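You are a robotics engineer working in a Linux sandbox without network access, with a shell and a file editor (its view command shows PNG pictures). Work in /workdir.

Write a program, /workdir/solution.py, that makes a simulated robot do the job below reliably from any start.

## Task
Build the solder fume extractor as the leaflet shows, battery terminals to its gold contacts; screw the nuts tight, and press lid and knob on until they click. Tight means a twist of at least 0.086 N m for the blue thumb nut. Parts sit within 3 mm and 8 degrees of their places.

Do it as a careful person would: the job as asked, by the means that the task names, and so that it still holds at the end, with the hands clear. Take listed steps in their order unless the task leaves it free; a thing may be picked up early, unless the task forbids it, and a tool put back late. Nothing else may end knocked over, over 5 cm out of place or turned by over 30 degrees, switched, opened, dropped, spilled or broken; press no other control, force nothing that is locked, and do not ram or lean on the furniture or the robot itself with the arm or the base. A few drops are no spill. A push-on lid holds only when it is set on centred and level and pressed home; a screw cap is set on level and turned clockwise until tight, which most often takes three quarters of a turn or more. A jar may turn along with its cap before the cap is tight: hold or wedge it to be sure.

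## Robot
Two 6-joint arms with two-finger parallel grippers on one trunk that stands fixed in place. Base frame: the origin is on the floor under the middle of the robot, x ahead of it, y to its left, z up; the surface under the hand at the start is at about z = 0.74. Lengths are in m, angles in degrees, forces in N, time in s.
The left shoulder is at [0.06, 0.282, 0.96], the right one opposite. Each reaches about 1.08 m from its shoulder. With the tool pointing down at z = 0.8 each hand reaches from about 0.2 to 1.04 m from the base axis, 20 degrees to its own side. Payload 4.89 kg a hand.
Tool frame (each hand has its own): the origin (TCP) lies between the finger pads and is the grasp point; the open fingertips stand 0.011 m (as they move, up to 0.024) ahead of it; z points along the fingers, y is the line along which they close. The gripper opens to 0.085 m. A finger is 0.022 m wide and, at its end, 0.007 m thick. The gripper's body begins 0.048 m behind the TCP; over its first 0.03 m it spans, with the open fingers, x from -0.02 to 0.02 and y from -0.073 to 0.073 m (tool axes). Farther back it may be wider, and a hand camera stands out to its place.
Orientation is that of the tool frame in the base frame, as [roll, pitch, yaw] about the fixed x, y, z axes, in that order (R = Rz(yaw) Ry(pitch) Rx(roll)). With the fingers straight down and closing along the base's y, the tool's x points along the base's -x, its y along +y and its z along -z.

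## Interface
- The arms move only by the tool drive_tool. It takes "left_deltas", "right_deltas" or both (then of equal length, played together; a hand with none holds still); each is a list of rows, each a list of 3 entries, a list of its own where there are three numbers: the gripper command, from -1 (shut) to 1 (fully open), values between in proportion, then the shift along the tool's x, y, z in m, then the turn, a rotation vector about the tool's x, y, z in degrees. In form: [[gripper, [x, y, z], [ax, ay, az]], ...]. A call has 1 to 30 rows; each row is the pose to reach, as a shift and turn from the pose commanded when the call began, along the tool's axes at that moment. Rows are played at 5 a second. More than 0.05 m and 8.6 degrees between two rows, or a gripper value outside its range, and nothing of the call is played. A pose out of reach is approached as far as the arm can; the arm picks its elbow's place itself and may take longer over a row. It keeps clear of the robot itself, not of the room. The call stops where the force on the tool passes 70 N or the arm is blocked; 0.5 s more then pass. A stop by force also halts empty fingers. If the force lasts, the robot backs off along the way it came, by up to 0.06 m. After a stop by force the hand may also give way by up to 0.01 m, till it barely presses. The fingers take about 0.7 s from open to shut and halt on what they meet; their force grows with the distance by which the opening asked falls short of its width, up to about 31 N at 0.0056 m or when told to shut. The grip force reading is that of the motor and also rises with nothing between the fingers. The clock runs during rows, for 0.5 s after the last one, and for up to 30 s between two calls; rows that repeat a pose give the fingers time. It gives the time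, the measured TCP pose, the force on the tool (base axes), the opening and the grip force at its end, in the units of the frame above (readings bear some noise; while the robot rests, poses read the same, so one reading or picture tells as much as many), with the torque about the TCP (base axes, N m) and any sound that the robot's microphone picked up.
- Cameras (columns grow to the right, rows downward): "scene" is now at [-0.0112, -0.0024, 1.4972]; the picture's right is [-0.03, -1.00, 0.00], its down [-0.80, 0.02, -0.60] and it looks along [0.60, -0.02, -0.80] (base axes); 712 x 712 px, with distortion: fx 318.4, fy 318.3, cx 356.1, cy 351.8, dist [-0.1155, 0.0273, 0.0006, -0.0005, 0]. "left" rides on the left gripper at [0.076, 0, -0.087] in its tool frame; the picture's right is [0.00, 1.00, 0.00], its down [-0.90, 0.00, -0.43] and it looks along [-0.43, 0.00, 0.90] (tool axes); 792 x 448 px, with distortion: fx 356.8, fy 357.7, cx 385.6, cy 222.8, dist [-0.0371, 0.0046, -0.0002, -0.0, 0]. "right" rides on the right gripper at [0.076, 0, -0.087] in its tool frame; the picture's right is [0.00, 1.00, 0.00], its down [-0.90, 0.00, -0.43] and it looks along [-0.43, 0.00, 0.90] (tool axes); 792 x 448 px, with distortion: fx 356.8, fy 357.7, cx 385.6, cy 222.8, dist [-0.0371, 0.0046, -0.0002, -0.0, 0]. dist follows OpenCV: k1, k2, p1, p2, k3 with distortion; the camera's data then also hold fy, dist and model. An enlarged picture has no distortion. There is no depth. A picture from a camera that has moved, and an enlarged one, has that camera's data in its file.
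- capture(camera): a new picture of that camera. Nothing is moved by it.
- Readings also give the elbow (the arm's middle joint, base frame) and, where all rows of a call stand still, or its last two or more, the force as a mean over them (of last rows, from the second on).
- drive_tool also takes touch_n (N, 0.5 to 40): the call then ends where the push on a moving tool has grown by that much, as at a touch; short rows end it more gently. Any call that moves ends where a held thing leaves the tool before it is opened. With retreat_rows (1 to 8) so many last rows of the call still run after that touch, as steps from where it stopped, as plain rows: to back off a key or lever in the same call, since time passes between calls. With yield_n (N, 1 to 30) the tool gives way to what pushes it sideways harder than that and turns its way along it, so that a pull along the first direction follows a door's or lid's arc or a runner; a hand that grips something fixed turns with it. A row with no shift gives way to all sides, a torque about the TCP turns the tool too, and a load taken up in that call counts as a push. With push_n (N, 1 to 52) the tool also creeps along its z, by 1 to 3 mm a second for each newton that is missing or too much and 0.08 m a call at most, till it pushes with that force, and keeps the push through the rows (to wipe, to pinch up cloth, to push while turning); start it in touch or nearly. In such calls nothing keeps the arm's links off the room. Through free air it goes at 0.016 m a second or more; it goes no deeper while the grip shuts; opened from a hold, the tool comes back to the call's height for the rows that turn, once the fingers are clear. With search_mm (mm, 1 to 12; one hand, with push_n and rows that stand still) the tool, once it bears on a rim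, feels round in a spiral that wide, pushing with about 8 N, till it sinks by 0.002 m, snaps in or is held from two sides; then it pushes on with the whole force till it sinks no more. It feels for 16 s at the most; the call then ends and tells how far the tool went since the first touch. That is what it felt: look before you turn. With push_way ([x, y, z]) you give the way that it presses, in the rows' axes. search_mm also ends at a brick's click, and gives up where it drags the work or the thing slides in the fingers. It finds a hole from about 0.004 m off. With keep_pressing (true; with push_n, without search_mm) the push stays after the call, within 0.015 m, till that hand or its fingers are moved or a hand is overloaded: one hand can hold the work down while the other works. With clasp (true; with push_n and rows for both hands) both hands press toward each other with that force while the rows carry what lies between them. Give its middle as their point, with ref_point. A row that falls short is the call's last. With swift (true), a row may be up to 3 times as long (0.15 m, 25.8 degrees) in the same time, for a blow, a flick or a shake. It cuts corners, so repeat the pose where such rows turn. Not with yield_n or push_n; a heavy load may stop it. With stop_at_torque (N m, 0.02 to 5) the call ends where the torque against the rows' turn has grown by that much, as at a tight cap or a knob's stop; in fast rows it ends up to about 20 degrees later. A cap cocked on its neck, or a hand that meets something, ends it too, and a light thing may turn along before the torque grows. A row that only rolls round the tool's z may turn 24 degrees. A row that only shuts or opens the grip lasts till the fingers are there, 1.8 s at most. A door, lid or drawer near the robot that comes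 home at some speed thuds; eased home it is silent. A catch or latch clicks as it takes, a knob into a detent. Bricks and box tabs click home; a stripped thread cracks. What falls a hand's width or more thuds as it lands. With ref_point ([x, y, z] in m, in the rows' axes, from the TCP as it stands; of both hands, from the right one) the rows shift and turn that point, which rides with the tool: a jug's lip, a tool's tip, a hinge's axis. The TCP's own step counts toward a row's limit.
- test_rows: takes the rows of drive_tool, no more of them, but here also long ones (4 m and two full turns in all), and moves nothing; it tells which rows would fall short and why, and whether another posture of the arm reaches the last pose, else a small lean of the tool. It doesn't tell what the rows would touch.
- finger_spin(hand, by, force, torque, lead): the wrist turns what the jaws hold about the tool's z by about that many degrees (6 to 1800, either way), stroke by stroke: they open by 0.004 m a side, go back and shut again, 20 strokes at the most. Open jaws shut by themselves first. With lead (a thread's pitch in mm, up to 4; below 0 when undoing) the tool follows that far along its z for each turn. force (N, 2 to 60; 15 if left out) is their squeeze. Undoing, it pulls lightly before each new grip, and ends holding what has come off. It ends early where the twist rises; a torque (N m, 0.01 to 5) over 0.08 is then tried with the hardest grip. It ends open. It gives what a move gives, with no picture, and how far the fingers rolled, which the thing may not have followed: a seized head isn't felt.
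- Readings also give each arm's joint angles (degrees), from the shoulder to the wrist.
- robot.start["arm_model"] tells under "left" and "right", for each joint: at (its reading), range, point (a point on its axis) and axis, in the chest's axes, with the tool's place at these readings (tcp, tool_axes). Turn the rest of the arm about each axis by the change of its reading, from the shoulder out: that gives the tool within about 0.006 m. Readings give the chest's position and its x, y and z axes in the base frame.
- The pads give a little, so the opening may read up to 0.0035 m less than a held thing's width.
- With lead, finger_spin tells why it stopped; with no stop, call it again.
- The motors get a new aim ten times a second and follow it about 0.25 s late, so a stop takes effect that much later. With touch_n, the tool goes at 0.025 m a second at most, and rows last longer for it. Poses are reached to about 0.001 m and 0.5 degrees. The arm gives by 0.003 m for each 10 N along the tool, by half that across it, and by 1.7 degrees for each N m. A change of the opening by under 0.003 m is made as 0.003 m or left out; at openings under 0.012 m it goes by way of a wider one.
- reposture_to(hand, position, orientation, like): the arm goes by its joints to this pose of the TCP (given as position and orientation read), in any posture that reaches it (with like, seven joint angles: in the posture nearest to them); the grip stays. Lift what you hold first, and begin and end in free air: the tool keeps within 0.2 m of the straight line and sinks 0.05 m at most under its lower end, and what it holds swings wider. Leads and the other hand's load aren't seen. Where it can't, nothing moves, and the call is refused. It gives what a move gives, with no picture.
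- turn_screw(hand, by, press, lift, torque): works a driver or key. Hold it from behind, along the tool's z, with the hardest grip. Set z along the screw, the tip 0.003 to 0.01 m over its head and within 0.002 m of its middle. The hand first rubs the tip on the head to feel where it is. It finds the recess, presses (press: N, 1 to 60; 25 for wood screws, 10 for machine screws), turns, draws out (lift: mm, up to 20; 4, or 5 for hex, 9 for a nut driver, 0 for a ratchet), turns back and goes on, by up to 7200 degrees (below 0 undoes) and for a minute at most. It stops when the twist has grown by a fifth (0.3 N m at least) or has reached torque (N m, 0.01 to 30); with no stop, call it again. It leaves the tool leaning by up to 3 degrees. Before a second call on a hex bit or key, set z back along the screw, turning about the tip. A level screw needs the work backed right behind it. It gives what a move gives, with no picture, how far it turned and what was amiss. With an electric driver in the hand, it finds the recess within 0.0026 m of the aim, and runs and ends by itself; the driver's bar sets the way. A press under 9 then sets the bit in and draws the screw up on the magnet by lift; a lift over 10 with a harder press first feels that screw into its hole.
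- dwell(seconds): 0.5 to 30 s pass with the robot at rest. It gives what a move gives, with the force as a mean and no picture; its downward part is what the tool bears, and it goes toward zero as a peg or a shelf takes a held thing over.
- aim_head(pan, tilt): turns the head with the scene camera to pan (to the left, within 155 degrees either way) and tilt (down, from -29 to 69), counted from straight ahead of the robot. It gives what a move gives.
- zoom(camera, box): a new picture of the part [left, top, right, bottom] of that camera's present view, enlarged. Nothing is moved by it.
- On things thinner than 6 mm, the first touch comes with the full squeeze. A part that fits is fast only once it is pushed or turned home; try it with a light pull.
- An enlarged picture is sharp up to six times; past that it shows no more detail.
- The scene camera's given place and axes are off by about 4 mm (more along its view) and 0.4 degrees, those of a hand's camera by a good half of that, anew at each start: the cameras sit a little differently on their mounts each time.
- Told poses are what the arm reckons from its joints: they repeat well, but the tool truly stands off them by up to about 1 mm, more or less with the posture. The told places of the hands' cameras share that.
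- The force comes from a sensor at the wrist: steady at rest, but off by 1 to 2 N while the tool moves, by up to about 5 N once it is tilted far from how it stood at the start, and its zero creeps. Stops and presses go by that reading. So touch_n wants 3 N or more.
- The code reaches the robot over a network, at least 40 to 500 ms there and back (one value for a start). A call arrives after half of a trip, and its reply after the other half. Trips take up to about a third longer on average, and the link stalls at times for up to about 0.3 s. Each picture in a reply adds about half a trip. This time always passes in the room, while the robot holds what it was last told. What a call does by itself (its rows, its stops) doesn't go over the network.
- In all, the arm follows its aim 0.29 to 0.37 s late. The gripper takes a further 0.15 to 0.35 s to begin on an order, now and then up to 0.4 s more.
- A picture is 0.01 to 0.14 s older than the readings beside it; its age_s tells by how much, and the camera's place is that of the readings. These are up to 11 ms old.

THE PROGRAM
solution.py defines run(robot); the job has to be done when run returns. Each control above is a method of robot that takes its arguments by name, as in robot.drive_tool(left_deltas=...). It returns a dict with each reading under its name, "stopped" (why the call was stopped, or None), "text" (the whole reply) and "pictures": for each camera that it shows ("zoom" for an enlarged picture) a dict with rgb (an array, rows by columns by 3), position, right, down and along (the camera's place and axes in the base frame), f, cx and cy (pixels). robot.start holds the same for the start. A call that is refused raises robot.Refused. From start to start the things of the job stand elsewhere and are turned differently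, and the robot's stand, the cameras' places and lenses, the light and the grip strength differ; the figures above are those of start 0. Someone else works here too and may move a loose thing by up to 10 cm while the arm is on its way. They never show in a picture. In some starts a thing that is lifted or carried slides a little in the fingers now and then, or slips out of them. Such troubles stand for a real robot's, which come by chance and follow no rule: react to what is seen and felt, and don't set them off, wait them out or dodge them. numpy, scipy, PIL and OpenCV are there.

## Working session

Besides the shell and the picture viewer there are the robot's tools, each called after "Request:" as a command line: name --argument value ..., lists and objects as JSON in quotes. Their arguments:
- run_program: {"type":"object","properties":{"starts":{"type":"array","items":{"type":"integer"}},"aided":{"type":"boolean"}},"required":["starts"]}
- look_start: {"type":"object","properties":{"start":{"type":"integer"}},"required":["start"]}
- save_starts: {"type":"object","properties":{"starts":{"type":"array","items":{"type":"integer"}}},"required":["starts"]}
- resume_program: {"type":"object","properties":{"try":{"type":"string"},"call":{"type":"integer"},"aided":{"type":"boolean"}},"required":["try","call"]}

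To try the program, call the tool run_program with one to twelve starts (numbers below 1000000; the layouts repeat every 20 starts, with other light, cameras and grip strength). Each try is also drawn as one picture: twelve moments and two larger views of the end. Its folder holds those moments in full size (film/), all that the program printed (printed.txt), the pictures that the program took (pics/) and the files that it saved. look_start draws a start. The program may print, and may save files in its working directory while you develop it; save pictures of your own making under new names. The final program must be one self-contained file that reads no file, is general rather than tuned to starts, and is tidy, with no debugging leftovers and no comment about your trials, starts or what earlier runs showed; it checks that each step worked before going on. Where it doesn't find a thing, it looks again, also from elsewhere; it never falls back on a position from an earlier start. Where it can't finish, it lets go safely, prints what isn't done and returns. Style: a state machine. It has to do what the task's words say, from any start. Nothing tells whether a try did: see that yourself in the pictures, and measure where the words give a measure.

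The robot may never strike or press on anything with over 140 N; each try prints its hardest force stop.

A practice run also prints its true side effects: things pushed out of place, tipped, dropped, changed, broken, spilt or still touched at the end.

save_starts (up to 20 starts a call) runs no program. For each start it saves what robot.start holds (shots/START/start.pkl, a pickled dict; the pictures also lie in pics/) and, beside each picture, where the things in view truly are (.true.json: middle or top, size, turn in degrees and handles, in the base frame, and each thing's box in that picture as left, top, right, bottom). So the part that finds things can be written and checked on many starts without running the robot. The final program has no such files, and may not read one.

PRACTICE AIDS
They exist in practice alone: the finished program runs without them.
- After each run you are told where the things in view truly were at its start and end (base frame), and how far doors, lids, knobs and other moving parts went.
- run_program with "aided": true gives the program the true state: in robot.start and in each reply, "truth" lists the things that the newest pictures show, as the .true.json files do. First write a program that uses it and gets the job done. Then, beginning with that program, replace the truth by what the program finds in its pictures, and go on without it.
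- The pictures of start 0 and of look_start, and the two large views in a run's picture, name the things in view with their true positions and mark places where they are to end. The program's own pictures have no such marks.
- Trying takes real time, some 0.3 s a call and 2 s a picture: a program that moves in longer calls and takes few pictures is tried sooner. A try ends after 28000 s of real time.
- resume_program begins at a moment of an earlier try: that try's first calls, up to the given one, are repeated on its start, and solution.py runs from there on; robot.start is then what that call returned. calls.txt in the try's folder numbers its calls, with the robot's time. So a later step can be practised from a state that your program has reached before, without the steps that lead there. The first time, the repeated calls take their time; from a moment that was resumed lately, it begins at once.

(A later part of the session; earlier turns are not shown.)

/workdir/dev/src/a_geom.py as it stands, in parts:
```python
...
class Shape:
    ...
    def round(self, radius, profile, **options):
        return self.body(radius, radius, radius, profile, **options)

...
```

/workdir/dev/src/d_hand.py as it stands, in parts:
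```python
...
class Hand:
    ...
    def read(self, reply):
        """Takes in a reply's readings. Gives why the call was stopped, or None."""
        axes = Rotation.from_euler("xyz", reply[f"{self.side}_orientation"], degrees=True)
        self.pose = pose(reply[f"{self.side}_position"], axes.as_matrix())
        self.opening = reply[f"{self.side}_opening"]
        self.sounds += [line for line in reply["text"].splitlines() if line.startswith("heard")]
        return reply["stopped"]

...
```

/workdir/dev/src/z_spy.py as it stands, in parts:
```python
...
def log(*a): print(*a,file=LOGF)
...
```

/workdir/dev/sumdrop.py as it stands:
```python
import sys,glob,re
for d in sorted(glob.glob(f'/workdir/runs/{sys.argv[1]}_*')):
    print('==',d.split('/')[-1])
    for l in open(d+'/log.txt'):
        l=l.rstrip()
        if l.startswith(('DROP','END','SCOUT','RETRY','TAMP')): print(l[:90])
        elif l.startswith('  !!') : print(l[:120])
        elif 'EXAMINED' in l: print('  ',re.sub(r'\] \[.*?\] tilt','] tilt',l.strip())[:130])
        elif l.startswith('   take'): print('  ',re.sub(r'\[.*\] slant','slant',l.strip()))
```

Request:
run_program --starts '[81,82,83]' --aided true

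```text
start 81: the program ran to its end; ended at 1998 s after 757 calls; force stops 0; side effects: none; picture: runs/018_start81/film.png
truly, at the start (base frame, m): extractor base middle [0.566, -0.036, 0.787], turned 131.0 degrees; carbon filter middle [0.657, -0.2, 0.752], turned -90.0 degrees; dust filter middle [0.657, -0.282, 0.751], turned -90.0 degrees; fan duct middle [0.547, 0.239, 0.76], turned -90.0 degrees; extractor fan middle [0.547, 0.145, 0.756], turned -90.0 degrees; finger guard middle [0.651, 0.239, 0.75], turned -90.0 degrees; nine volt battery middle [0.551, -0.19, 0.752], turned -90.0 degrees; battery lid middle [0.551, -0.254, 0.754], turned -90.0 degrees; speed knob middle [0.551, -0.316, 0.752], turned -90.0 degrees; blue thumb nut middle [0.622, 0.173, 0.754], turned -90.0 degrees; blue thumb nut middle [0.672, 0.173, 0.754], turned -90.0 degrees; blue thumb nut middle [0.622, 0.123, 0.754], turned -90.0 degrees; blue thumb nut middle [0.672, 0.123, 0.754], turned -90.0 degrees; filter parts tray middle [0.599, -0.252, 0.746], turned -90.0 degrees; fan parts tray middle [0.599, 0.192, 0.746], turned -90.0 degrees
truly, at the end (base frame, m): extractor base middle [0.554, -0.04, 0.787], turned 134.0 degrees; carbon filter middle [0.583, -0.071, 0.77], turned 179.0 degrees; dust filter middle [0.536, -0.122, 0.747], turned -81.0 degrees; fan duct middle [0.6, -0.026, 0.784], turned -62.0 degrees; extractor fan middle [0.363, -0.041, 0.752], turned 180.0 degrees; finger guard middle [0.651, 0.239, 0.75], turned -90.0 degrees; nine volt battery middle [0.551, -0.19, 0.752], turned -90.0 degrees; battery lid middle [0.551, -0.254, 0.754], turned -90.0 degrees; speed knob middle [0.551, -0.316, 0.752], turned -90.0 degrees;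 blue thumb nut middle [0.622, 0.173, 0.754], turned -90.0 degrees; blue thumb nut middle [0.672, 0.173, 0.754], turned -90.0 degrees; blue thumb nut middle [0.622, 0.123, 0.754], turned -90.0 degrees; blue thumb nut middle [0.672, 0.123, 0.754], turned -90.0 degrees; orange workshop t-shirt middle [0.609, -0.539, 0.776], its own corners (two of the hem, then the upper outer ends) [[0.613, -0.458, 0.742], [0.632, -0.534, 0.741], [0.511, -0.555, 0.741], [0.682, -0.478, 0.743]], the middle of its top edge [0.557, -0.629, 0.742], 17% lying open; yellow plug middle [0.427, 0.635, 0.746], turned -90.0 degrees; filter parts tray middle [0.599, -0.252, 0.746], turned -90.0 degrees
carbon filter: let fall for practice
dust filter: let fall for practice
fan duct: let fall for practice
fan: let fall for practice
fan: it doesn't go on
fan: it doesn't go on
fan: it doesn't go on
fan: it doesn't go on
fan: it doesn't go on
fan: it doesn't go on
fan: it doesn't go on
fan: it doesn't go on
Not done: fan, finger guard, thumb nut, thumb nut, thumb nut, thumb nut, battery, battery lid, speed knob

start 82: the program ran to its end; ended at 5575 s after 1014 calls; force stops 1, the hardest at 72 N; side effects: none; picture: runs/018_start82/film.png
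truly, at the start (base frame, m): extractor base middle [0.666, 0.017, 0.787], turned 153.0 degrees; carbon filter middle [0.755, -0.151, 0.752], turned -90.0 degrees; dust filter middle [0.755, -0.233, 0.751], turned -90.0 degrees; fan duct middle [0.647, 0.289, 0.76], turned -90.0 degrees; extractor fan middle [0.647, 0.195, 0.756], turned -90.0 degrees; finger guard middle [0.751, 0.289, 0.75], turned -90.0 degrees; nine volt battery middle [0.649, -0.141, 0.752], turned -90.0 degrees; battery lid middle [0.649, -0.205, 0.754], turned -90.0 degrees; speed knob middle [0.649, -0.267, 0.752], turned -90.0 degrees; blue thumb nut middle [0.722, 0.223, 0.754], turned -90.0 degrees; blue thumb nut middle [0.772, 0.223, 0.754], turned -90.0 degrees; blue thumb nut middle [0.722, 0.173, 0.754], turned -90.0 degrees; blue thumb nut middle [0.772, 0.173, 0.754], turned -90.0 degrees; filter parts tray middle [0.697, -0.203, 0.746], turned -90.0 degrees; fan parts tray middle [0.699, 0.242, 0.746], turned -90.0 degrees; fume extractor leaflet middle [0.958, 0.121, 0.873], turned -89.0 degrees
truly, at the end (base frame, m): extractor base middle [0.485, 0.009, 0.787], turned 89.0 degrees; carbon filter middle [0.485, -0.033, 0.77], turned 179.0 degrees; fan duct middle [0.485, -0.034, 0.778], turned 179.0 degrees; extractor fan middle [0.485, -0.033, 0.806], turned 179.0 degrees; finger guard middle [0.485, -0.034, 0.825], turned 179.0 degrees; nine volt battery middle [0.484, 0.039, 0.772], turned 90.0 degrees; battery lid middle [0.478, 0.011, 0.78], turned -96.0 degrees; speed knob middle [0.649, -0.267, 0.752], turned -90.0 degrees; blue thumb nut middle [0.46, -0.008, 0.832], turned -175.0 degrees; blue thumb nut middle [0.51, -0.008, 0.832], turned 147.0 degrees; blue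 thumb nut middle [0.51, -0.058, 0.832], turned 148.0 degrees; blue thumb nut middle [0.46, -0.058, 0.832], turned 144.0 degrees; orange workshop t-shirt middle [0.709, -0.489, 0.775], its own corners (two of the hem, then the upper outer ends) [[0.713, -0.408, 0.742], [0.732, -0.484, 0.741], [0.611, -0.505, 0.741], [0.782, -0.428, 0.743]], the middle of its top edge [0.657, -0.579, 0.742], 17% lying open; yellow plug middle [0.527, 0.685, 0.746], turned -90.0 degrees; fan parts tray middle [0.699, 0.243, 0.746], turned -90.0 degrees; filter parts tray middle [0.697, -0.203, 0.746], turned -90.0 degrees
fan duct: let fall for practice
fan duct: it doesn't sit on its seat
fan: let fall for practice
finger guard: let fall for practice
thumb nut: let fall for practice
thumb nut: it doesn't sit on its seat
battery: let fall for practice
battery lid: let fall for practice
battery lid: it doesn't sit on its seat
battery lid: a finger met something on the way down
battery lid: a finger met something on the way down
battery lid: the right hand doesn't get there
battery lid: the right hand was stopped: stopped in row 2 (right hand): the force on the tool passed its limit at 72 N (the readings are from after the stop); the commanded pose is now the measured one
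battery lid: the right hand doesn't get there
battery lid: the right hand doesn't get there
battery lid: the right hand doesn't get there
Not done: battery lid, speed knob

start 83: the program ran to its end; ended at 2738 s after 732 calls; force stops 0; side effects: none; picture: runs/018_start83/film.png
truly, at the start (base frame, m): extractor base middle [0.61, 0.011, 0.787], turned -15.0 degrees; carbon filter middle [0.657, -0.2, 0.752], turned -90.0 degrees; dust filter middle [0.657, -0.282, 0.751], turned -90.0 degrees; fan duct middle [0.547, 0.239, 0.76], turned -90.0 degrees; extractor fan middle [0.547, 0.145, 0.756], turned -90.0 degrees; finger guard middle [0.651, 0.239, 0.75], turned -90.0 degrees; nine volt battery middle [0.551, -0.19, 0.752], turned -90.0 degrees; battery lid middle [0.59, -0.246, 0.754], turned 97.0 degrees; speed knob middle [0.551, -0.316, 0.752], turned -90.0 degrees; blue thumb nut middle [0.622, 0.173, 0.754], turned -90.0 degrees; blue thumb nut middle [0.672, 0.173, 0.754], turned -90.0 degrees; blue thumb nut middle [0.622, 0.123, 0.754], turned -90.0 degrees; blue thumb nut middle [0.672, 0.123, 0.754], turned -90.0 degrees; filter parts tray middle [0.599, -0.252, 0.746], turned -90.0 degrees; fan parts tray middle [0.599, 0.192, 0.746], turned -90.0 degrees; fume extractor leaflet middle [0.876, -0.036, 0.873], turned -88.0 degrees
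truly, at the end (base frame, m): extractor base middle [0.608, 0.013, 0.787], turned -16.0 degrees; dust filter middle [0.568, 0.025, 0.782], turned -106.0 degrees; fan duct middle [0.568, 0.024, 0.778], turned -106.0 degrees; extractor fan middle [0.568, 0.024, 0.806], turned -16.0 degrees; finger guard middle [0.568, 0.024, 0.825], turned -106.0 degrees; nine volt battery middle [0.63, 0.01, 0.778], turned -88.0 degrees; battery lid middle [0.353, 0.076, 0.75], turned 132.0 degrees; speed knob middle [0.551, -0.316, 0.752], turned -90.0 degrees; blue thumb nut middle [0.537, 0.007, 0.832], turned -176.0 degrees; blue thumb nut middle [0.551, 0.055, 0.832], turned -173.0 degrees; blue thumb nut middle [0.599, 0.042, 0.832], turned 144.0 degrees; blue thumb nut middle [0.585, -0.006, 0.832], turned -178.0 degrees; orange workshop t-shirt middle [0.609, -0.539, 0.776], its own corners (two of the hem, then the upper outer ends) [[0.613, -0.458, 0.742], [0.632, -0.534, 0.741], [0.511, -0.555, 0.741], [0.682, -0.478, 0.743]], the middle of its top edge [0.557, -0.629, 0.742], 17% lying open; yellow plug middle [0.427, 0.635, 0.746], turned -90.0 degrees; filter parts tray middle [0.599, -0.252, 0.746], turned -90.0 degrees; fan parts tray middle [0.599, 0.192, 0.746], turned -90.0 degrees
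carbon filter: let fall for practice
fan duct: let fall for practice
finger guard: let fall for practice
thumb nut: let fall for practice
thumb nut: let fall for practice
thumb nut: a close look doesn't show it
battery: let fall for practice
battery lid: let fall for practice
battery lid: it doesn't keep still over its seat
battery lid: it doesn't keep still over its seat
battery lid: it doesn't keep still over its seat
battery lid: it doesn't keep still over its seat
battery lid: a finger met something on the way down
battery lid: it doesn't keep still over its seat
battery lid: it doesn't keep still over its seat
battery lid: the left hand was stopped: stopped in row 16 (left hand): the held thing left the tool; the commanded pose is now the measured one
Not done: battery lid, speed knob
```

```bash
cd /workdir/dev; python3 sumdrop.py 018 | grep -v RETRY | cut -c1-150
```

```text
== 018_start81
DROP carbon filter call 33 [ 637. -156.  882.]
   EXAMINED 41 0.92 [ 680.3 -112.6  739.9] tilt 0 truth d 0.8 tilt 0 at [0.681, -0.113, 0.748] real 180
DROP dust filter call 73 [593. -67. 804.]
DROP fan duct call 99 [585. -14. 877.]
DROP fan call 114 [560.  92. 881.]
   EXAMINED 122 0.95 [559.2  94.8 751.9] tilt 15 truth d 1.6 tilt 15 at [0.558, 0.099, 0.764] real 446
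   take left slant 15 yaw -1 width 59.7 rest tilt 0 room 7.5 tray 1
   EXAMINED 139 0.96 [378.7 -37.6 740.3] tilt 0 truth d 1.2 tilt 0 at [0.378, -0.037, 0.752] real 584
  !! Trouble("it doesn't go on")
   EXAMINED 222 0.98 [372.4 -35.5 739.9] tilt 1 truth d 1.0 tilt 0 at [0.373, -0.036, 0.752] real 840
  !! Trouble("it doesn't go on")
   EXAMINED 295 0.90 [374.7 -36.2 740. ] tilt 1 truth d 0.7 tilt 0 at [0.375, -0.036, 0.752] real 1059
  !! Trouble("it doesn't go on")
   EXAMINED 375 0.98 [374.7 -40.1 740.2] tilt 0 truth d 1.5 tilt 0 at [0.374, -0.039, 0.752] real 1273
  !! Trouble("it doesn't go on")
   EXAMINED 449 0.98 [371.6 -34.6 739.8] tilt 0 truth d 0.7 tilt 0 at [0.372, -0.035, 0.752] real 1485
  !! Trouble("it doesn't go on")
   EXAMINED 525 0.96 [374.2 -39.  740.1] tilt 0 truth d 1.7 tilt 0 at [0.373, -0.038, 0.752] real 1698
  !! Trouble("it doesn't go on")
   EXAMINED 602 0.92 [369.3 -40.9 740. ] tilt 1 truth d 0.6 tilt 0 at [0.369, -0.041, 0.752] real 1921
  !! Trouble("it doesn't go on")
   EXAMINED 687 0.97 [368.  -41.5 740.1] tilt 0 truth d 1.3 tilt 0 at [0.367, -0.041, 0.752] real 2164
  !! Trouble("it doesn't go on")
END 9 left; t 1997.6 real 2356
== 018_start82
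DROP fan duct call 94 [700.  -3. 875.]
  !! Trouble("it doesn't sit on its seat")
   EXAMINED 114 0.99 [699.4  -2.9 834.1] tilt 0 truth d 1.2 tilt 0 at [0.7, -0.004, 0.85] real 343
DROP fan call 155 [646. 196. 882.]
   EXAMINED 163 0.95 [647.1 202.9 743.8] tilt 0 truth d 1.4 tilt 0 at [0.648, 0.202, 0.756] real 558
DROP finger guard call 195 [703.  -2. 859.]
DROP thumb nut call 329 [715.  87. 874.]
  !! Trouble("it doesn't sit on its seat")
   EXAMINED 350 0.75 [721.2  83.  749. ] tilt 91 truth d 1.1 tilt 90 at [0.717, 0.073, 0.749] real 1535
   take left slant 9 yaw 63 width 17.7 rest tilt 90 room 12.0 tray 1
   EXAMINED 367 0.76 [476.   31.7 748.8] tilt 91 truth d 1.8 tilt 90 at [0.477, 0.02, 0.749] real 1593
   take left slant 21 yaw 90 width 17.7 rest tilt 0 room 33.8 tray 0
   EXAMINED 384 0.82 [474.6  18.2 740.4] tilt 1 truth d 1.5 tilt 0 at [0.475, 0.017, 0.75] real 1660
DROP battery call 437 [639.  32. 878.]
DROP battery lid call 452 [640.  14. 881.]
TAMP battery lid call 465 t 1552 real 2039
  !! Trouble("it doesn't sit on its seat")
   EXAMINED 493 0.74 [652.1   9.8 780.3] tilt 90 truth d 1.0 tilt 90 at [0.662, 0.006, 0.78] real 2219
   take right slant 20 yaw -26 width 58.7 rest tilt 90 room 3.0 tray 0
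   EXAMINED 510 0.44 [467.2  26.2 802.7] tilt 88 truth d 25.9 tilt 90 at [0.479, 0.016, 0.78] real 2424
   take right slant 28 yaw 90 width 36.4 rest tilt 0 room 58.4 tray 0
  !! Trouble('a finger met something on the way down')
   EXAMINED 522 0.06 [453.8 -36.9 745.7] tilt 44 truth d 59.1 tilt 90 at [0.479, 0.016, 0.78] real 2530
   EXAMINED 526 0.27 [482.3 -34.2 741.4] tilt 32 truth d 55.9 tilt 90 at [0.479, 0.016, 0.78] real 2593
   EXAMINED 537 0.18 [476.9 -29.3 761.8] tilt 96 truth d 50.7 tilt 90 at [0.479, 0.016, 0.78] real 2773
   EXAMINED 541 0.00 None   real 2791
   EXAMINED 545 0.21 [ 768.6 -404.5  732.8] tilt 75 truth d 513.9 tilt 90 at [0.479, 0.016, 0.78] real 2871
   EXAMINED 551 0.13 [503.9 -27.4 776.5] tilt 87 truth d 43.2 tilt 90 at [0.479, 0.016, 0.78] real 2981
   EXAMINED 555 0.30 [494.4 -25.2 794.2] tilt 28 truth d 51.8 tilt 90 at [0.479, 0.016, 0.78] real 3099
   EXAMINED 565 0.14 [ 728.6 -389.9  739.5] tilt 70 truth d 487.3 tilt 90 at [0.479, 0.016, 0.78] real 3218
   EXAMINED 571 0.41 [467.6  25.7 802.3] tilt 89 truth d 25.2 tilt 90 at [0.479, 0.016, 0.78] real 3345
   EXAMINED 575 0.33 [457.8  23.9 789.8] tilt 92 truth d 22.5 tilt 90 at [0.479, 0.016, 0.78] real 3437
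   EXAMINED 581 0.24 [455.1 -35.7 743.1] tilt 57 truth d 58.5 tilt 90 at [0.479, 0.016, 0.78] real 3542
   EXAMINED 585 0.26 [457.3  17.  767.9] tilt 118 truth d 35.4 tilt 90 at [0.479, 0.016, 0.78] real 3636
   EXAMINED 589 0.24 [487.9 -57.4 754.2] tilt 29 truth d 70.9 tilt 90 at [0.479, 0.016, 0.78] real 3742
   EXAMINED 603 0.18 [ 633.8 -457.9  737.4] tilt 75 truth d 510.1 tilt 90 at [0.479, 0.016, 0.78] real 3930
   EXAMINED 607 0.27 [ 776.9 -388.4  750.3] tilt 108 truth d 505.0 tilt 90 at [0.479, 0.016, 0.78] real 4030
   EXAMINED 611 0.18 [ 627.8 -458.5  755. ] tilt 74 truth d 507.8 tilt 90 at [0.479, 0.016, 0.78] real 4124
   take right slant 1 yaw -1 width 21.0 rest tilt 90 room 84.2 tray 0
  !! Trouble('a finger met something on the way down')
   EXAMINED 623 0.28 [455.5 -38.9 736.7] tilt 56 truth d 64.7 tilt 90 at [0.479, 0.016, 0.78] real 4345
   EXAMINED 627 0.39 [460.  -27.8 741.2] tilt 81 truth d 58.5 tilt 90 at [0.479, 0.016, 0.78] real 4405
   EXAMINED 631 0.12 [502.4 -38.3 780.1] tilt 20 truth d 60.7 tilt 90 at [0.479, 0.016, 0.78] real 4443
   EXAMINED 642 0.30 [467.  -31.1 748.1] tilt 50 truth d 53.6 tilt 90 at [0.479, 0.016, 0.78] real 4622
   EXAMINED 646 0.29 [ 790.9 -413.3  750.3] tilt 108 truth d 528.7 tilt 90 at [0.479, 0.016, 0.78] real 4746
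   EXAMINED 650 0.00 None   real 4768
   EXAMINED 656 0.29 [485.4 -53.1 742.6] tilt 17 truth d 76.0 tilt 90 at [0.479, 0.016, 0.78] real 4901
   EXAMINED 660 0.14 [503.2 -32.6 753.7] tilt 16 truth d 56.8 tilt 90 at [0.479, 0.016, 0.78] real 4981
   EXAMINED 670 0.03 [ 728.3 -389.8  767.1] tilt 3 truth d 476.4 tilt 90 at [0.479, 0.016, 0.78] real 5083
   EXAMINED 674 0.14 [ 726.9 -390.1  753.5] tilt 105 truth d 486.0 tilt 90 at [0.479, 0.016, 0.78] real 5163
   EXAMINED 680 0.44 [471.6  26.  792.8] tilt 90 truth d 14.8 tilt 90 at [0.479, 0.016, 0.78] real 5299
   take right slant 32 yaw 90 width 36.4 rest tilt 0 room 43.9 tray 0
  !! Trouble("the right hand doesn't get there")
   EXAMINED 693 0.41 [467.4  26.3 806.3] tilt 88 truth d 29.1 tilt 90 at [0.479, 0.016, 0.78] real 5490
   EXAMINED 697 0.22 [456.2 -37.1 770.3] tilt 122 truth d 64.9 tilt 90 at [0.479, 0.016, 0.78] real 5545
   EXAMINED 701 0.11 [500.4 -45.9 785.8] tilt 89 truth d 75.4 tilt 90 at [0.479, 0.016, 0.78] real 5596
   EXAMINED 712 0.20 [472.9 -29.9 748.7] tilt 28 truth d 52.0 tilt 90 at [0.479, 0.016, 0.78] real 5821
   EXAMINED 716 0.24 [ 772.  -419.8  741.8] tilt 75 truth d 529.4 tilt 90 at [0.479, 0.016, 0.78] real 5936
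   EXAMINED 720 0.00 None   real 5953
   EXAMINED 726 0.32 [502.9 -14.4 782.9] tilt 51 truth d 42.3 tilt 90 at [0.479, 0.016, 0.78] real 6080
   EXAMINED 736 0.11 [ 738.4 -385.9  735.2] tilt 89 truth d 487.7 tilt 90 at [0.479, 0.016, 0.78] real 6217
   EXAMINED 740 0.12 [ 722.  -407.8  780.6] tilt 73 truth d 479.9 tilt 90 at [0.479, 0.016, 0.78] real 6323
   EXAMINED 746 0.38 [471.6  25.7 793. ] tilt 90 truth d 15.0 tilt 90 at [0.479, 0.016, 0.78] real 6487
   EXAMINED 750 0.31 [458.1  -1.3 756.7] tilt 118 truth d 45.1 tilt 90 at [0.479, 0.016, 0.78] real 6582
   EXAMINED 756 0.30 [455.1 -38.7 734.9] tilt 59 truth d 65.7 tilt 90 at [0.479, 0.016, 0.78] real 6711
   EXAMINED 760 0.52 [485.3 -56.2 766.4] tilt 30 truth d 67.4 tilt 90 at [0.479, 0.016, 0.78] real 6793
   take right slant 30 yaw -1 width 36.4 rest tilt 0 room 64.3 tray 0
  !! Trouble('the right hand was stopped: stopped in row 2 (right hand): the force on the tool passed its limit at 72 N 
   EXAMINED 781 0.38 [473.5  20.8 786. ] tilt 91 truth d 7.2 tilt 90 at [0.478, 0.011, 0.78] real 7175
   EXAMINED 785 0.00 None   real 7195
   EXAMINED 789 0.24 [ 768.6 -404.9  733.6] tilt 74 truth d 510.7 tilt 90 at [0.478, 0.011, 0.78] real 7297
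   EXAMINED 795 0.14 [495.6 -30.9 784.1] tilt 169 truth d 47.6 tilt 90 at [0.478, 0.011, 0.78] real 7459
   EXAMINED 805 0.14 [480.2 -20.7 740.1] tilt 72 truth d 50.0 tilt 90 at [0.478, 0.011, 0.78] real 7626
   EXAMINED 811 0.25 [481.9  20.5 777.6] tilt 91 truth d 4.7 tilt 90 at [0.478, 0.011, 0.78] real 7799
   EXAMINED 815 0.27 [456.3  -4.9 757.1] tilt 120 truth d 45.1 tilt 90 at [0.478, 0.011, 0.78] real 7894
   EXAMINED 821 0.27 [467.2 -37.5 758.4] tilt 148 truth d 59.6 tilt 90 at [0.478, 0.011, 0.78] real 8030
   EXAMINED 825 0.18 [487.9 -51.7 749.5] tilt 9 truth d 65.5 tilt 90 at [0.478, 0.011, 0.78] real 8164
   EXAMINED 829 0.24 [450.  -13.1 775. ] tilt 61 truth d 27.9 tilt 90 at [0.478, 0.011, 0.78] real 8310
   EXAMINED 843 0.18 [ 639.5 -471.2  741.9] tilt 107 truth d 512.0 tilt 90 at [0.478, 0.011, 0.78] real 8545
   EXAMINED 847 0.09 [ 739.5 -412.   745. ] tilt 76 truth d 495.7 tilt 90 at [0.478, 0.011, 0.78] real 8681
   EXAMINED 851 0.17 [ 637.1 -476.2  731.8] tilt 21 truth d 515.1 tilt 90 at [0.478, 0.011, 0.78] real 8808
  !! Trouble("the right hand doesn't get there")
   EXAMINED 863 0.26 [448.8 -40.  753.8] tilt 61 truth d 56.6 tilt 90 at [0.478, 0.011, 0.78] real 8933
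   EXAMINED 867 0.28 [495.8  18.6 766.1] tilt 36 truth d 20.2 tilt 90 at [0.478, 0.011, 0.78] real 9001
   EXAMINED 878 0.42 [464.9  20.6 795.5] tilt 90 truth d 20.3 tilt 90 at [0.478, 0.011, 0.78] real 9250
   EXAMINED 882 0.27 [ 789.8 -416.6  755.2] tilt 109 truth d 526.8 tilt 90 at [0.478, 0.011, 0.78] real 9363
   EXAMINED 886 0.00 None   real 9380
   EXAMINED 892 0.09 [500.  -32.  777.5] tilt 6 truth d 50.0 tilt 90 at [0.478, 0.011, 0.78] real 9496
   EXAMINED 902 0.19 [ 724.2 -387.7  738.8] tilt 70 truth d 479.8 tilt 90 at [0.478, 0.011, 0.78] real 9621
   EXAMINED 908 0.29 [484.4  20.3 782.9] tilt 91 truth d 7.0 tilt 90 at [0.478, 0.011, 0.78] real 9774
   EXAMINED 912 0.30 [455.4  -7.4 760.4] tilt 120 truth d 44.8 tilt 90 at [0.478, 0.011, 0.78] real 9859
   EXAMINED 918 0.23 [441.5 -34.1 794.3] tilt 69 truth d 55.5 tilt 90 at [0.478, 0.011, 0.78] real 10023
   EXAMINED 922 0.22 [459.4 -40.6 756.1] tilt 119 truth d 66.1 tilt 90 at [0.478, 0.011, 0.78] real 10098
   EXAMINED 926 0.26 [461.6 -38.2 797.5] tilt 105 truth d 57.7 tilt 90 at [0.478, 0.011, 0.78] real 10174
   EXAMINED 940 0.25 [ 761.  -400.1  743.1] tilt 72 truth d 498.6 tilt 90 at [0.478, 0.011, 0.78] real 10415
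   EXAMINED 944 0.19 [ 640.8 -472.2  732.4] tilt 31 truth d 515.7 tilt 90 at [0.478, 0.011, 0.78] real 10526
   take right slant 30 yaw 90 width 36.4 rest tilt 0 room 57.7 tray 0
  !! Trouble("the right hand doesn't get there")
   EXAMINED 957 0.16 [478.6 -33.5 746.2] tilt 101 truth d 58.1 tilt 90 at [0.478, 0.011, 0.78] real 10693
   EXAMINED 961 0.26 [473.6 -65.2 761.8] tilt 43 truth d 70.0 tilt 90 at [0.478, 0.011, 0.78] real 10805
   EXAMINED 972 0.31 [464.6 -29.2 740.8] tilt 63 truth d 53.4 tilt 90 at [0.478, 0.011, 0.78] real 11049
   EXAMINED 976 0.00 None   real 11063
   EXAMINED 980 0.28 [ 790.8 -414.2  751.9] tilt 109 truth d 525.8 tilt 90 at [0.478, 0.011, 0.78] real 11184
   EXAMINED 986 0.17 [517.7 -45.3 779.7] tilt 74 truth d 59.1 tilt 90 at [0.478, 0.011, 0.78] real 11308
   EXAMINED 996 0.14 [ 745.5 -388.9  738.5] tilt 102 truth d 485.6 tilt 90 at [0.478, 0.011, 0.78] real 11447
   EXAMINED 1002 0.18 [465.9  18.6 768.3] tilt 34 truth d 9.3 tilt 90 at [0.478, 0.011, 0.78] real 11604
   EXAMINED 1008 0.22 [455.3 -37.9 742.4] tilt 35 truth d 59.3 tilt 90 at [0.478, 0.011, 0.78] real 11740
  !! Trouble("the right hand doesn't get there")
END 2 left; t 5575.0 real 11764
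== 018_start83
DROP carbon filter call 33 [ 657. -200.  827.]
   EXAMINED 41 0.35 [560.6  21.1 775.1] tilt 12 truth d 238.5 tilt 0 at [0.652, -0.198, 0.752] real 162
   EXAMINED 45 0.22 [567.8 -21.2 761.3] tilt 122 truth d 191.1 tilt 0 at [0.652, -0.198, 0.752] real 189
   EXAMINED 49 0.24 [558.2 -14.4 811.1] tilt 17 truth d 218.4 tilt 0 at [0.652, -0.198, 0.752] real 226
   EXAMINED 60 0.89 [ 651.2 -197.7  743.7] tilt 0 truth d 0.9 tilt 0 at [0.652, -0.198, 0.752] real 367
DROP fan duct call 129 [555. 158. 877.]
   EXAMINED 137 0.99 [557.4 175.5 762.2] tilt 37 truth d 1.5 tilt 37 at [0.559, 0.185, 0.775] real 567
   take left slant 17 yaw 71 width 59.7 rest tilt 0 room 8.9 tray 1
   EXAMINED 154 0.98 [419.3  11.1 740.6] tilt 0 truth d 1.4 tilt 0 at [0.418, 0.011, 0.756] real 652
DROP finger guard call 208 [570.  23. 842.]
DROP thumb nut call 225 [587. 101. 875.]
   EXAMINED 233 0.82 [593.  112.5 743.8] tilt 0 truth d 1.1 tilt 0 at [0.592, 0.112, 0.754] real 826
DROP thumb nut call 309 [673. 123. 874.]
   EXAMINED 317 0.82 [673.1 173.2 744.2] tilt 0 truth d 1.2 tilt 0 at [0.672, 0.173, 0.754] real 1442
  !! Trouble("a close look doesn't show it")
SCOUT thumb nut call 363 t 1380 real 1766
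   EXAMINED 390 0.74 [650.7 138.7 752.2] tilt 90 truth d 0.9 tilt 90 at [0.643, 0.145, 0.753] real 1834
   take right slant 20 yaw -42 width 17.7 rest tilt 0 room 5.1 tray 1
   EXAMINED 407 0.79 [419.4  14.2 740.4] tilt 1 truth d 1.5 tilt 0 at [0.42, 0.013, 0.75] real 1899
DROP battery call 457 [638.   5. 879.]
DROP battery lid call 472 [ 616. -106.  881.]
   EXAMINED 480 0.96 [631.1 -90.9 739.9] tilt 0 truth d 1.2 tilt 0 at [0.631, -0.092, 0.75] real 2449
  !! Trouble("it doesn't keep still over its seat")
   EXAMINED 519 0.86 [417.8  14.  739.1] tilt 1 truth d 1.3 tilt 0 at [0.418, 0.013, 0.75] real 2634
  !! Trouble("it doesn't keep still over its seat")
   EXAMINED 558 0.25 [532.1  42.2 802.3] tilt 89 truth d 134.7 tilt 0 at [0.419, 0.013, 0.75] real 2789
   EXAMINED 562 0.96 [420.   12.4 740.1] tilt 1 truth d 1.2 tilt 0 at [0.419, 0.013, 0.75] real 2876
  !! Trouble("it doesn't keep still over its seat")
   EXAMINED 602 0.95 [416.8  14.1 739.7] tilt 0 truth d 1.3 tilt 0 at [0.417, 0.013, 0.75] real 3093
  !! Trouble("it doesn't keep still over its seat")
   EXAMINED 641 0.45 [534.3  37.7 782.2] tilt 12 truth d 127.0 tilt 0 at [0.419, 0.012, 0.75] real 3266
   take left slant 12 yaw -14 width 58.7 rest tilt 0 room 2.3 tray 1
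  !! Trouble('a finger met something on the way down')
   EXAMINED 653 0.00 None   real 3362
   EXAMINED 657 0.98 [419.9  12.4 740.3] tilt 0 truth d 1.2 tilt 0 at [0.419, 0.012, 0.75] real 3448
  !! Trouble("it doesn't keep still over its seat")
   EXAMINED 696 0.29 [530.2  -7.7 789.6] tilt 81 truth d 122.7 tilt 0 at [0.417, 0.013, 0.75] real 3614
   EXAMINED 700 0.95 [416.5  13.6 739.8] tilt 0 truth d 0.8 tilt 0 at [0.417, 0.013, 0.75] real 3697
  !! Trouble("it doesn't keep still over its seat")
  !! Trouble('the left hand was stopped: stopped in row 16 (left hand): the held thing left the tool; the commanded pose
END 2 left; t 2738.3 real 3787
```

```bash
cd /workdir/runs; for a in "018_start81 dust" "018_start81 fan.duct" "018_start83 battery.call" "018_start82 battery.call"; do set -- $a; echo "== $a"; grep -A24 "^DROP $2" $1/log.txt | head -24 | cut -c1-170 | grep -v "rigid\|APPROACH\|search\|MEASURE\|measure\|GRASP"; done
```

```text
== 018_start81 dust
DROP dust filter call 73 [593. -67. 804.]
RECOVER dust filter call 73 t 200 real 245
VERIFY dust filter call 75 t 203 real 247
    locate 76 see_base [566.  -35.6 739.8] [ -0.   -0.  130.6] 0.94 off [-0.1 -0.1 -0.2]
    locate 77 see_placed [593.3 -67.3 774.6] [ -0.   -0.2 130.6] 1.00 off [ 0.   0.2 -0.1]
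    locate 77 see_placed [593.3 -67.3 774.7] [  0.1  -0.  130.6] 1.00 off [-0.   0.2 -4. ]
    locate 77 see_placed [592.9 -68.2 776.9] [ -0.3   1.6 130.6] 0.65 off [-0.4 -0.7 -6.9]
    base [566.  -35.6 739.8] [ -0.   -0.  130.6]
CALIBRATE fan duct call 78 t 208 real 252
    locate 80 calibrate [566.  -38.6 740.1] [ -0.4  -0.2 130.5] 0.89 off [ 0.1 -3.   0.3]
    locate 80 calibrate [565.9 -38.6 740.1] [ -0.2   0.4 130.6] 0.89 off [-1.8 -2.1  4.3]
    locate 80 calibrate [565.7 -38.5 740.5] [  0.1   0.4 130.6] 0.90 off [ 1.3 -3.9 -3.3]
    locate 82 calibrate [569.3 -38.7 739.5] [ -0.4  -1.1 130.7] 0.78 off [ 3.6 -0.1 -0.5]
    locate 82 calibrate [569.4 -37.3 737.6] [ -0.4  -1.1 130.8] 0.82 off [ 3.3 -0.4  1.6]
    locate 82 calibrate [569.  -39.1 740.4] [ -0.6   0.5 130.6] 0.87 off [ 3.7  1.  -3.6]
    locate 84 calibrate [565.4 -35.7 741.1] [  0.3  -0.2 130.7] 0.87 off [-3.6  3.5  1.1]
    locate 84 calibrate [565.4 -35.8 740.6] [  0.3  -0.1 130.7] 0.85 off [-4.1  4.9  4.6]
    locate 84 calibrate [565.4 -35.7 741.1] [  0.3  -0.2 130.7] 0.87 off [-3.2  1.9 -2.9]
    locate 86 calibrate [565.8 -38.7 740.4] [  0.1   0.4 130.5] 0.92 off [ 0.3 -3.1  0.4]
    locate 86 calibrate [565.8 -38.7 740.3] [  0.1   0.4 130.6] 0.91 off [-1.2 -4.   4.3]
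    locate 86 calibrate [565.3 -38.9 741.2] [  0.4  -0.9 130.5] 0.77 off [ 1.5 -2.3 -2.8]
    locate 88 calibrate [566.  -38.5 740.5] [  0.2   0.5 130.6] 0.92 off [0.3 0.2 0.5]
== 018_start81 fan.duct
DROP fan duct call 99 [585. -14. 877.]
RECOVER fan duct call 99 t 249 real 289
VERIFY fan duct call 101 t 251 real 291
    locate 102 see_base [567.5 -36.3 740.2] [  0.    0.  130.8] 0.86 off [1.5 2.2 0.2]
    locate 103 see_placed [594.  -70.2 762.2] [ -0.1   0.  130.7] 0.64 off [-1.  -2.1 -0. ]
    locate 103 see_placed [594.3 -68.6 765.9] [  0.4   0.4 128.9] 0.57 off [-0.7 -0.5 -0.3]
    locate 103 see_placed [593.2 -68.4 770.4] [  0.2   0.1 133.1] 0.59 off [-1.7 -0.3 -0.8]
    base [567.5 -36.3 740.2] [  0.    0.  130.8]
     # 109 262.6 left {'touch_n': 4} [0.5484, 0.1443, 0.7727] [-179.9, 0.0, 180.0] F [-0.1, 0.0, 0.7] 0.0742  []
   TRUTH 112 extractor fan [0.558, 0.099, 0.764] -91.0 tilt 15
     # 112 268.6 left {} [0.5716, 0.0374, 0.9095] [179.7, 0.0, -159.6] F [-0.9, 0.6, 0.6] 0.0701 z 140.6 ['heard: thud']
DROP fan call 114 [560.  92. 881.]
RECOVER fan call 114 t 271 real 310
SEEK fan call 116 t 274 real 311
    fallen? 0.34 [498.7 111.5 764.9] [35.5 58.7 56.3] tilt 65
    fallen? 0.33 [535.2 -27.4 779.5] [-106.3   67.6   92.5] tilt 104
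== 018_start83 battery.call
DROP battery call 457 [638.   5. 879.]
RECOVER battery call 457 t 1786 real 2299
VERIFY battery call 459 t 1790 real 2301
    locate 460 see_base [607.8  13.7 739.5] [ -0.  -0. -16.] 0.87 off [-1.4  0.8 -0.5]
    locate 461 see_placed [636.    5.2 762.5] [  0.4   0.1 -16.6] 0.63 off [-0.6 -0.2  1.1]
    locate 461 see_placed [634.6   5.  767.2] [ -0.1   0.2 -16. ] 0.64 off [-2.  -0.3  1.8]
    locate 461 see_placed [634.7   5.9 768.9] [ -0.6  -0.1 -17.6] 0.62 off [-1.9  0.6 -1.5]
    base [607.8  13.6 739.4] [ -0.  -0. -16.]
     # 467 1803.9 right {'touch_n': 4} [0.5894, -0.2459, 0.7727] [-179.9, -0.1, 97.6] F [-0.4, -0.3, 0.8] 0.0725  []
     # 470 1811.2 right {} [0.6259, -0.0508, 0.9097] [-179.8, 0.0, 149.3] F [-0.5, -0.7, 0.3] 0.0688 z 140.9 ['heard: thud']
DROP battery lid call 472 [ 616. -106.  881.]
RECOVER battery lid call 472 t 1815 real 2325
SEEK battery lid call 474 t 1818 real 2327
    fallen? 0.61 [630.9 -91.2 760. ] [163.8 -73.5   1.2] tilt 179
    fallen? 0.44 [550.9  15.4 830.4] [ 19.5   2.5 -15.3] tilt 20
   suspect 476 [630.9 -91.2 760. ] [163.8 -73.5   1.2] tilt 179 real 2364
== 018_start82 battery.call
DROP battery call 437 [639.  32. 878.]
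RECOVER battery call 437 t 1509 real 1994
VERIFY battery call 439 t 1512 real 1996
    locate 440 see_base [666.2  16.3 739.4] [ -0.    0.  152.7] 0.89 off [ 0.4 -2.  -0.6]
    locate 441 see_placed [638.5  27.4 763.1] [  2.1   1.6 152.6] 0.96 off [-1.1 -2.6  1.7]
    locate 441 see_placed [638.6  27.  763.9] [  0.2   3.5 153. ] 0.97 off [-1.  -3.  -1.5]
    locate 441 see_placed [637.3  29.  769.2] [  0.8   0.2 152.7] 0.92 off [-2.3 -1.1 -1.2]
    base [666.2  16.3 739.4] [ -0.    0.  152.7]
     # 447 1523.6 right {'touch_n': 4} [0.648, -0.206, 0.7722] [-179.8, 0.1, -90.0] F [0.0, 0.8, 0.1] 0.0733  []
   TRUTH 450 battery lid [0.662, 0.006, 0.78] 31.0 tilt 90
     # 450 1531.9 right {} [0.6397, 0.0297, 0.9035] [180.0, -0.2, 152.8] F [0.3, 0.3, -0.3] 0.0685 z 135.5 ['heard: thud']
DROP battery lid call 452 [640.  14. 881.]
RECOVER battery lid call 452 t 1535 real 2019
VERIFY battery lid call 454 t 1538 real 2021
    locate 455 see_base [666.2  16.7 739.5] [ -0.    0.  152.7] 0.88 off [-0.   0.4 -0.5]
```

```bash
cd /workdir/runs; python3 - <<'EOF'
import glob,re,numpy as np,collections
D=collections.defaultdict(list)
for d in sorted(glob.glob('01[0-5]_*')):
    try: L=open(d+'/log.txt').read().split('\n')
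    except: continue
    part=None; cur=collections.defaultdict(list)
    for l in L:
        m=re.match(r'VERIFY (.*) call',l)
        if m: part=m.group(1)
        m=re.match(r'    locate (\d+) see_placed \[(.*?)\] \[(.*?)\] ([\d.]+) off \[(.*?)\]',l)
        if m: cur[(part,m.group(1))].append((float(m.group(4)),np.array(m.group(5).split(),float)))
    for (p,c),v in cur.items():
        if len(v)!=3: continue
        v=[(s,o+[0,0,r]) for (s,o),r in zip(v,(0,4,9))]
        s,o=max(v,key=lambda x:x[0]-min(.015*abs(x[1][2]),.08))
        D[p].append((s,np.hypot(*o[:2]),o[2],d,c))
for p,v in D.items():
    a=np.array([x[:3] for x in v]); print('%-14s n%d'%(p,len(v)),'share',np.sort(a[:,0])[:6],'gap',np.sort(a[:,1])[-3:].round(1),'z',np.sort(a[:,2])[[0,1,-3,-2,-1]].round(1))
EOF
grep -l "left the tool" 0*/log.txt; grep -B6 -A3 "left the tool" 012_*/log.txt 01[01]_*/log.txt | cut -c1-210 | grep -v locate | head -40
```

```text
carbon filter  n15 share [0.8  0.95 0.95 0.96 0.96 0.96] gap [0.6 0.6 1.3] z [-0.7 -0.5  0.   0.2  2.9]
dust filter    n15 share [0.99 1.   1.   1.   1.   1.  ] gap [0.7 0.8 1.3] z [-0.4 -0.2  0.2  0.4  0.5]
fan duct       n14 share [1. 1. 1. 1. 1. 1.] gap [0.7 0.9 0.9] z [0.2 0.2 0.8 0.8 1.1]
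fan            n15 share [0.75 0.91 0.93 0.93 0.95 0.96] gap [0.9 1.  1.1] z [-3.6 -0.4  0.   0.1  0.2]
finger guard   n16 share [0.54 0.96 0.98 0.98 0.98 0.98] gap [0.9 0.9 1.7] z [-4.5 -1.4  0.1  0.2  0.4]
thumb nut      n89 share [0.49 0.88 0.92 0.92 0.92 0.93] gap [0.1 0.1 0.1] z [-0.8 -0.7  4.5  4.5  4.6]
battery        n11 share [0.98 0.99 0.99 1.   1.   1.  ] gap [0.9 1.  1. ] z [0.2 0.2 0.9 0.9 1. ]
battery lid    n11 share [1. 1. 1. 1. 1. 1.] gap [0.1 0.1 0.2] z [0.3 0.4 0.6 0.7 0.8]
speed knob     n37 share [0.9  0.91 0.92 0.92 0.93 0.94] gap [2.1 2.4 2.4] z [-0.6 -0.4  4.3  4.9  5. ]
012_start46/log.txt
012_start48/log.txt
018_start83/log.txt
012_start46/log.txt-CARRY thumb nut call 180 t 374 real 622
012_start46/log.txt-    rigid 182 0.55 [-0.1  0.1 -0. ]
012_start46/log.txt-  !! Trouble("the base isn't where it was")
012_start46/log.txt-RECOVER thumb nut call 182 t 377 real 627
012_start46/log.txt-SCOUT thumb nut call 183 t 379 real 629
012_start46/log.txt:     # 190 408.3 left {} [0.3553, -0.1945, 0.9522] [179.8, 0.1, 179.9] F [0.0, 0.2, 0.6] 0.0083 z 175.3 ['heard: thud', 'stopped in row 10 (left hand): the held thing left the tool']
012_start46/log.txt:  !! Trouble('the left hand was stopped: stopped in row 10 (left hand): the held thing left the tool; the commanded pose is now the measured one')
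012_start46/log.txt-RECOVER thumb nut call 190 t 408 real 682
012_start46/log.txt-   TRUTH 191 blue thumb nut [0.354, -0.197, 0.75] -102.0 tilt 0
012_start46/log.txt-SURVEY thumb nut call 192 t 412 real 684
--
012_start48/log.txt-GRASP fan call 114 t 236 real 454
012_start48/log.txt-     # 116 240.3 left {'touch_n': 4} [0.5478, 0.1455, 0.7728] [-180.0, -0.1, 180.0] F [0.7, -0.4, 0.2] 0.0738  []
012_start48/log.txt-CARRY fan call 121 t 247 real 461
012_start48/log.txt:     # 122 248.5 left {} [0.5471, 0.1461, 0.9041] [-179.9, 0.3, -179.6] F [0.7, -0.9, 0.5] 0.05 z 135.5 ['stopped in row 4 (left hand): the held thing left the tool']
012_start48/log.txt:  !! Trouble('the left hand was stopped: stopped in row 4 (left hand): the held thing left the tool; the commanded pose is now the measured one')
012_start48/log.txt-RECOVER fan call 122 t 248 real 462
012_start48/log.txt-SURVEY fan call 124 t 251 real 465
012_start48/log.txt-   base [638.1 -21.4 740. ] [ -0.   -0.  -86.9] [('battery lid', array([ 561., -282.]), -90), ('battery', array([ 558., -217.]), -90), ('fan', array([551., 121.]), 12), ('finger guard', arra
```

```bash
cd /workdir/runs; grep -A14 "^DROP carbon" 018_start83/log.txt | cut -c1-150; grep -B9 "EXAMINED 641" 018_start83/log.txt | cut -c1-150; grep -B6 "EXAMINED 558" 018_start83/log.txt | cut -c1-150; grep -n "^SEEK\|^SURVEY\|^CARRY\|^APPROACH" 018_start83/log.txt | head -8
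```

```text
DROP carbon filter call 33 [ 657. -200.  827.]
RECOVER carbon filter call 33 t 86 real 109
SEEK carbon filter call 35 t 90 real 111
    fallen? 0.62 [553.4 -39.9 760.9] [-35.5  47.9  69.5] tilt 56
    fallen? 0.54 [ 653.7 -197.2  749.3] [-39.8 -12.2 149.8] tilt 30
    fallen? 0.57 [629.2 -64.9 765.7] [-37.   44.   71.9] tilt 53
    fallen? 0.31 [ 798.2 -166.8  758. ] [-1.4 10.3  0.2] tilt 10
    fallen? 0.39 [648.6  36.4 777.7] [-25.  -24.1 -87.7] tilt 31
    fallen? 0.54 [564.8   4.9 768.5] [   1.2    1.3 -180. ] tilt 1
    fallen? 0.67 [559.3 -13.9 811.3] [ 19.1 -21.5  87.9] tilt 26
    fallen? 0.57 [556.3 -27.2 834.2] [ 25.8 -28.8  86.3] tilt 35
   suspect 37 [559.3 -13.9 811.3] [ 19.1 -21.5  87.9] tilt 26 real 141
   EXAMINED 41 0.35 [560.6  21.1 775.1] [  6.4 -10.8  51.4] tilt 12 truth d 238.5 tilt 0 at [0.652, -0.198, 0.752] real 162
   suspect 41 [553.4 -39.9 760.9] [-35.5  47.9  69.5] tilt 56 real 162
   EXAMINED 45 0.22 [567.8 -21.2 761.3] [109.6  76.9 -59.2] tilt 122 truth d 191.1 tilt 0 at [0.652, -0.198, 0.752] real 189
RECOVER battery lid call 629 t 2349 real 3174
SET_DOWN battery lid call 630 t 2353 real 3177
     # 632 2360.9 left {'touch_n': 4} [0.4202, 0.0124, 0.7742] [179.9, -0.1, -90.4] F [-0.1, 0.5, -0.4] 0.0584 z 5.2 []
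     # 633 2363.3 left {'touch_n': 4} [0.4194, 0.012, 0.7694] [179.9, -0.1, -89.9] F [-1.1, 0.5, 1.1] 0.0584 z 0.4 ['stopped in row 8 (left hand): tou
SEEK battery lid call 635 t 2368 real 3191
    fallen? 0.61 [419.8  12.1 760.8] [ 127.3 -126.7   -0.2] tilt 180
    fallen? 0.47 [533.1  28.  789.4] [-175.1   19.4   -8.6] tilt 173
    fallen? 0.86 [525.6  19.6 806.1] [-28.9 -51.5 -20.7] tilt 59
   suspect 637 [525.6  19.6 806.1] [-28.9 -51.5 -20.7] tilt 59 real 3220
   EXAMINED 641 0.45 [534.3  37.7 782.2] [ 15.2  -7.7 165.2] tilt 12 truth d 127.0 tilt 0 at [0.419, 0.012, 0.75] real 3266
     # 550 2066.2 left {'touch_n': 4} [0.4191, 0.0126, 0.7762] [-180.0, 0.0, -90.2] F [-0.3, -0.2, 0.6] 0.0584 z 0.4 ['stopped in row 9 (left hand): t
SEEK battery lid call 552 t 2070 real 2724
    fallen? 0.61 [420.   12.3 760.3] [ 127.1 -127.5    0.1] tilt 180
    fallen? 0.50 [529.6  28.5 775.6] [-11.7  -9.3 168.7] tilt 10
    fallen? 0.72 [525.6  25.1 798.2] [-18.3  -4.6 166.5] tilt 13
   suspect 554 [525.6  25.1 798.2] [-18.3  -4.6 166.5] tilt 13 real 2754
   EXAMINED 558 0.25 [532.1  42.2 802.3] [-48.4  92.3 -92.6] tilt 89 truth d 134.7 tilt 0 at [0.419, 0.013, 0.75] real 2789
1:SURVEY carbon filter call 4 t 3 real 3
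3:APPROACH carbon filter call 12 t 10 real 59
21:APPROACH carbon filter call 22 t 64 real 94
31:SEEK carbon filter call 35 t 90 real 111
69:CARRY carbon filter call 67 t 265 real 390
92:APPROACH dust filter call 80 t 286 real 414
100:CARRY dust filter call 88 t 304 real 428
122:APPROACH fan duct call 105 t 331 real 456
```

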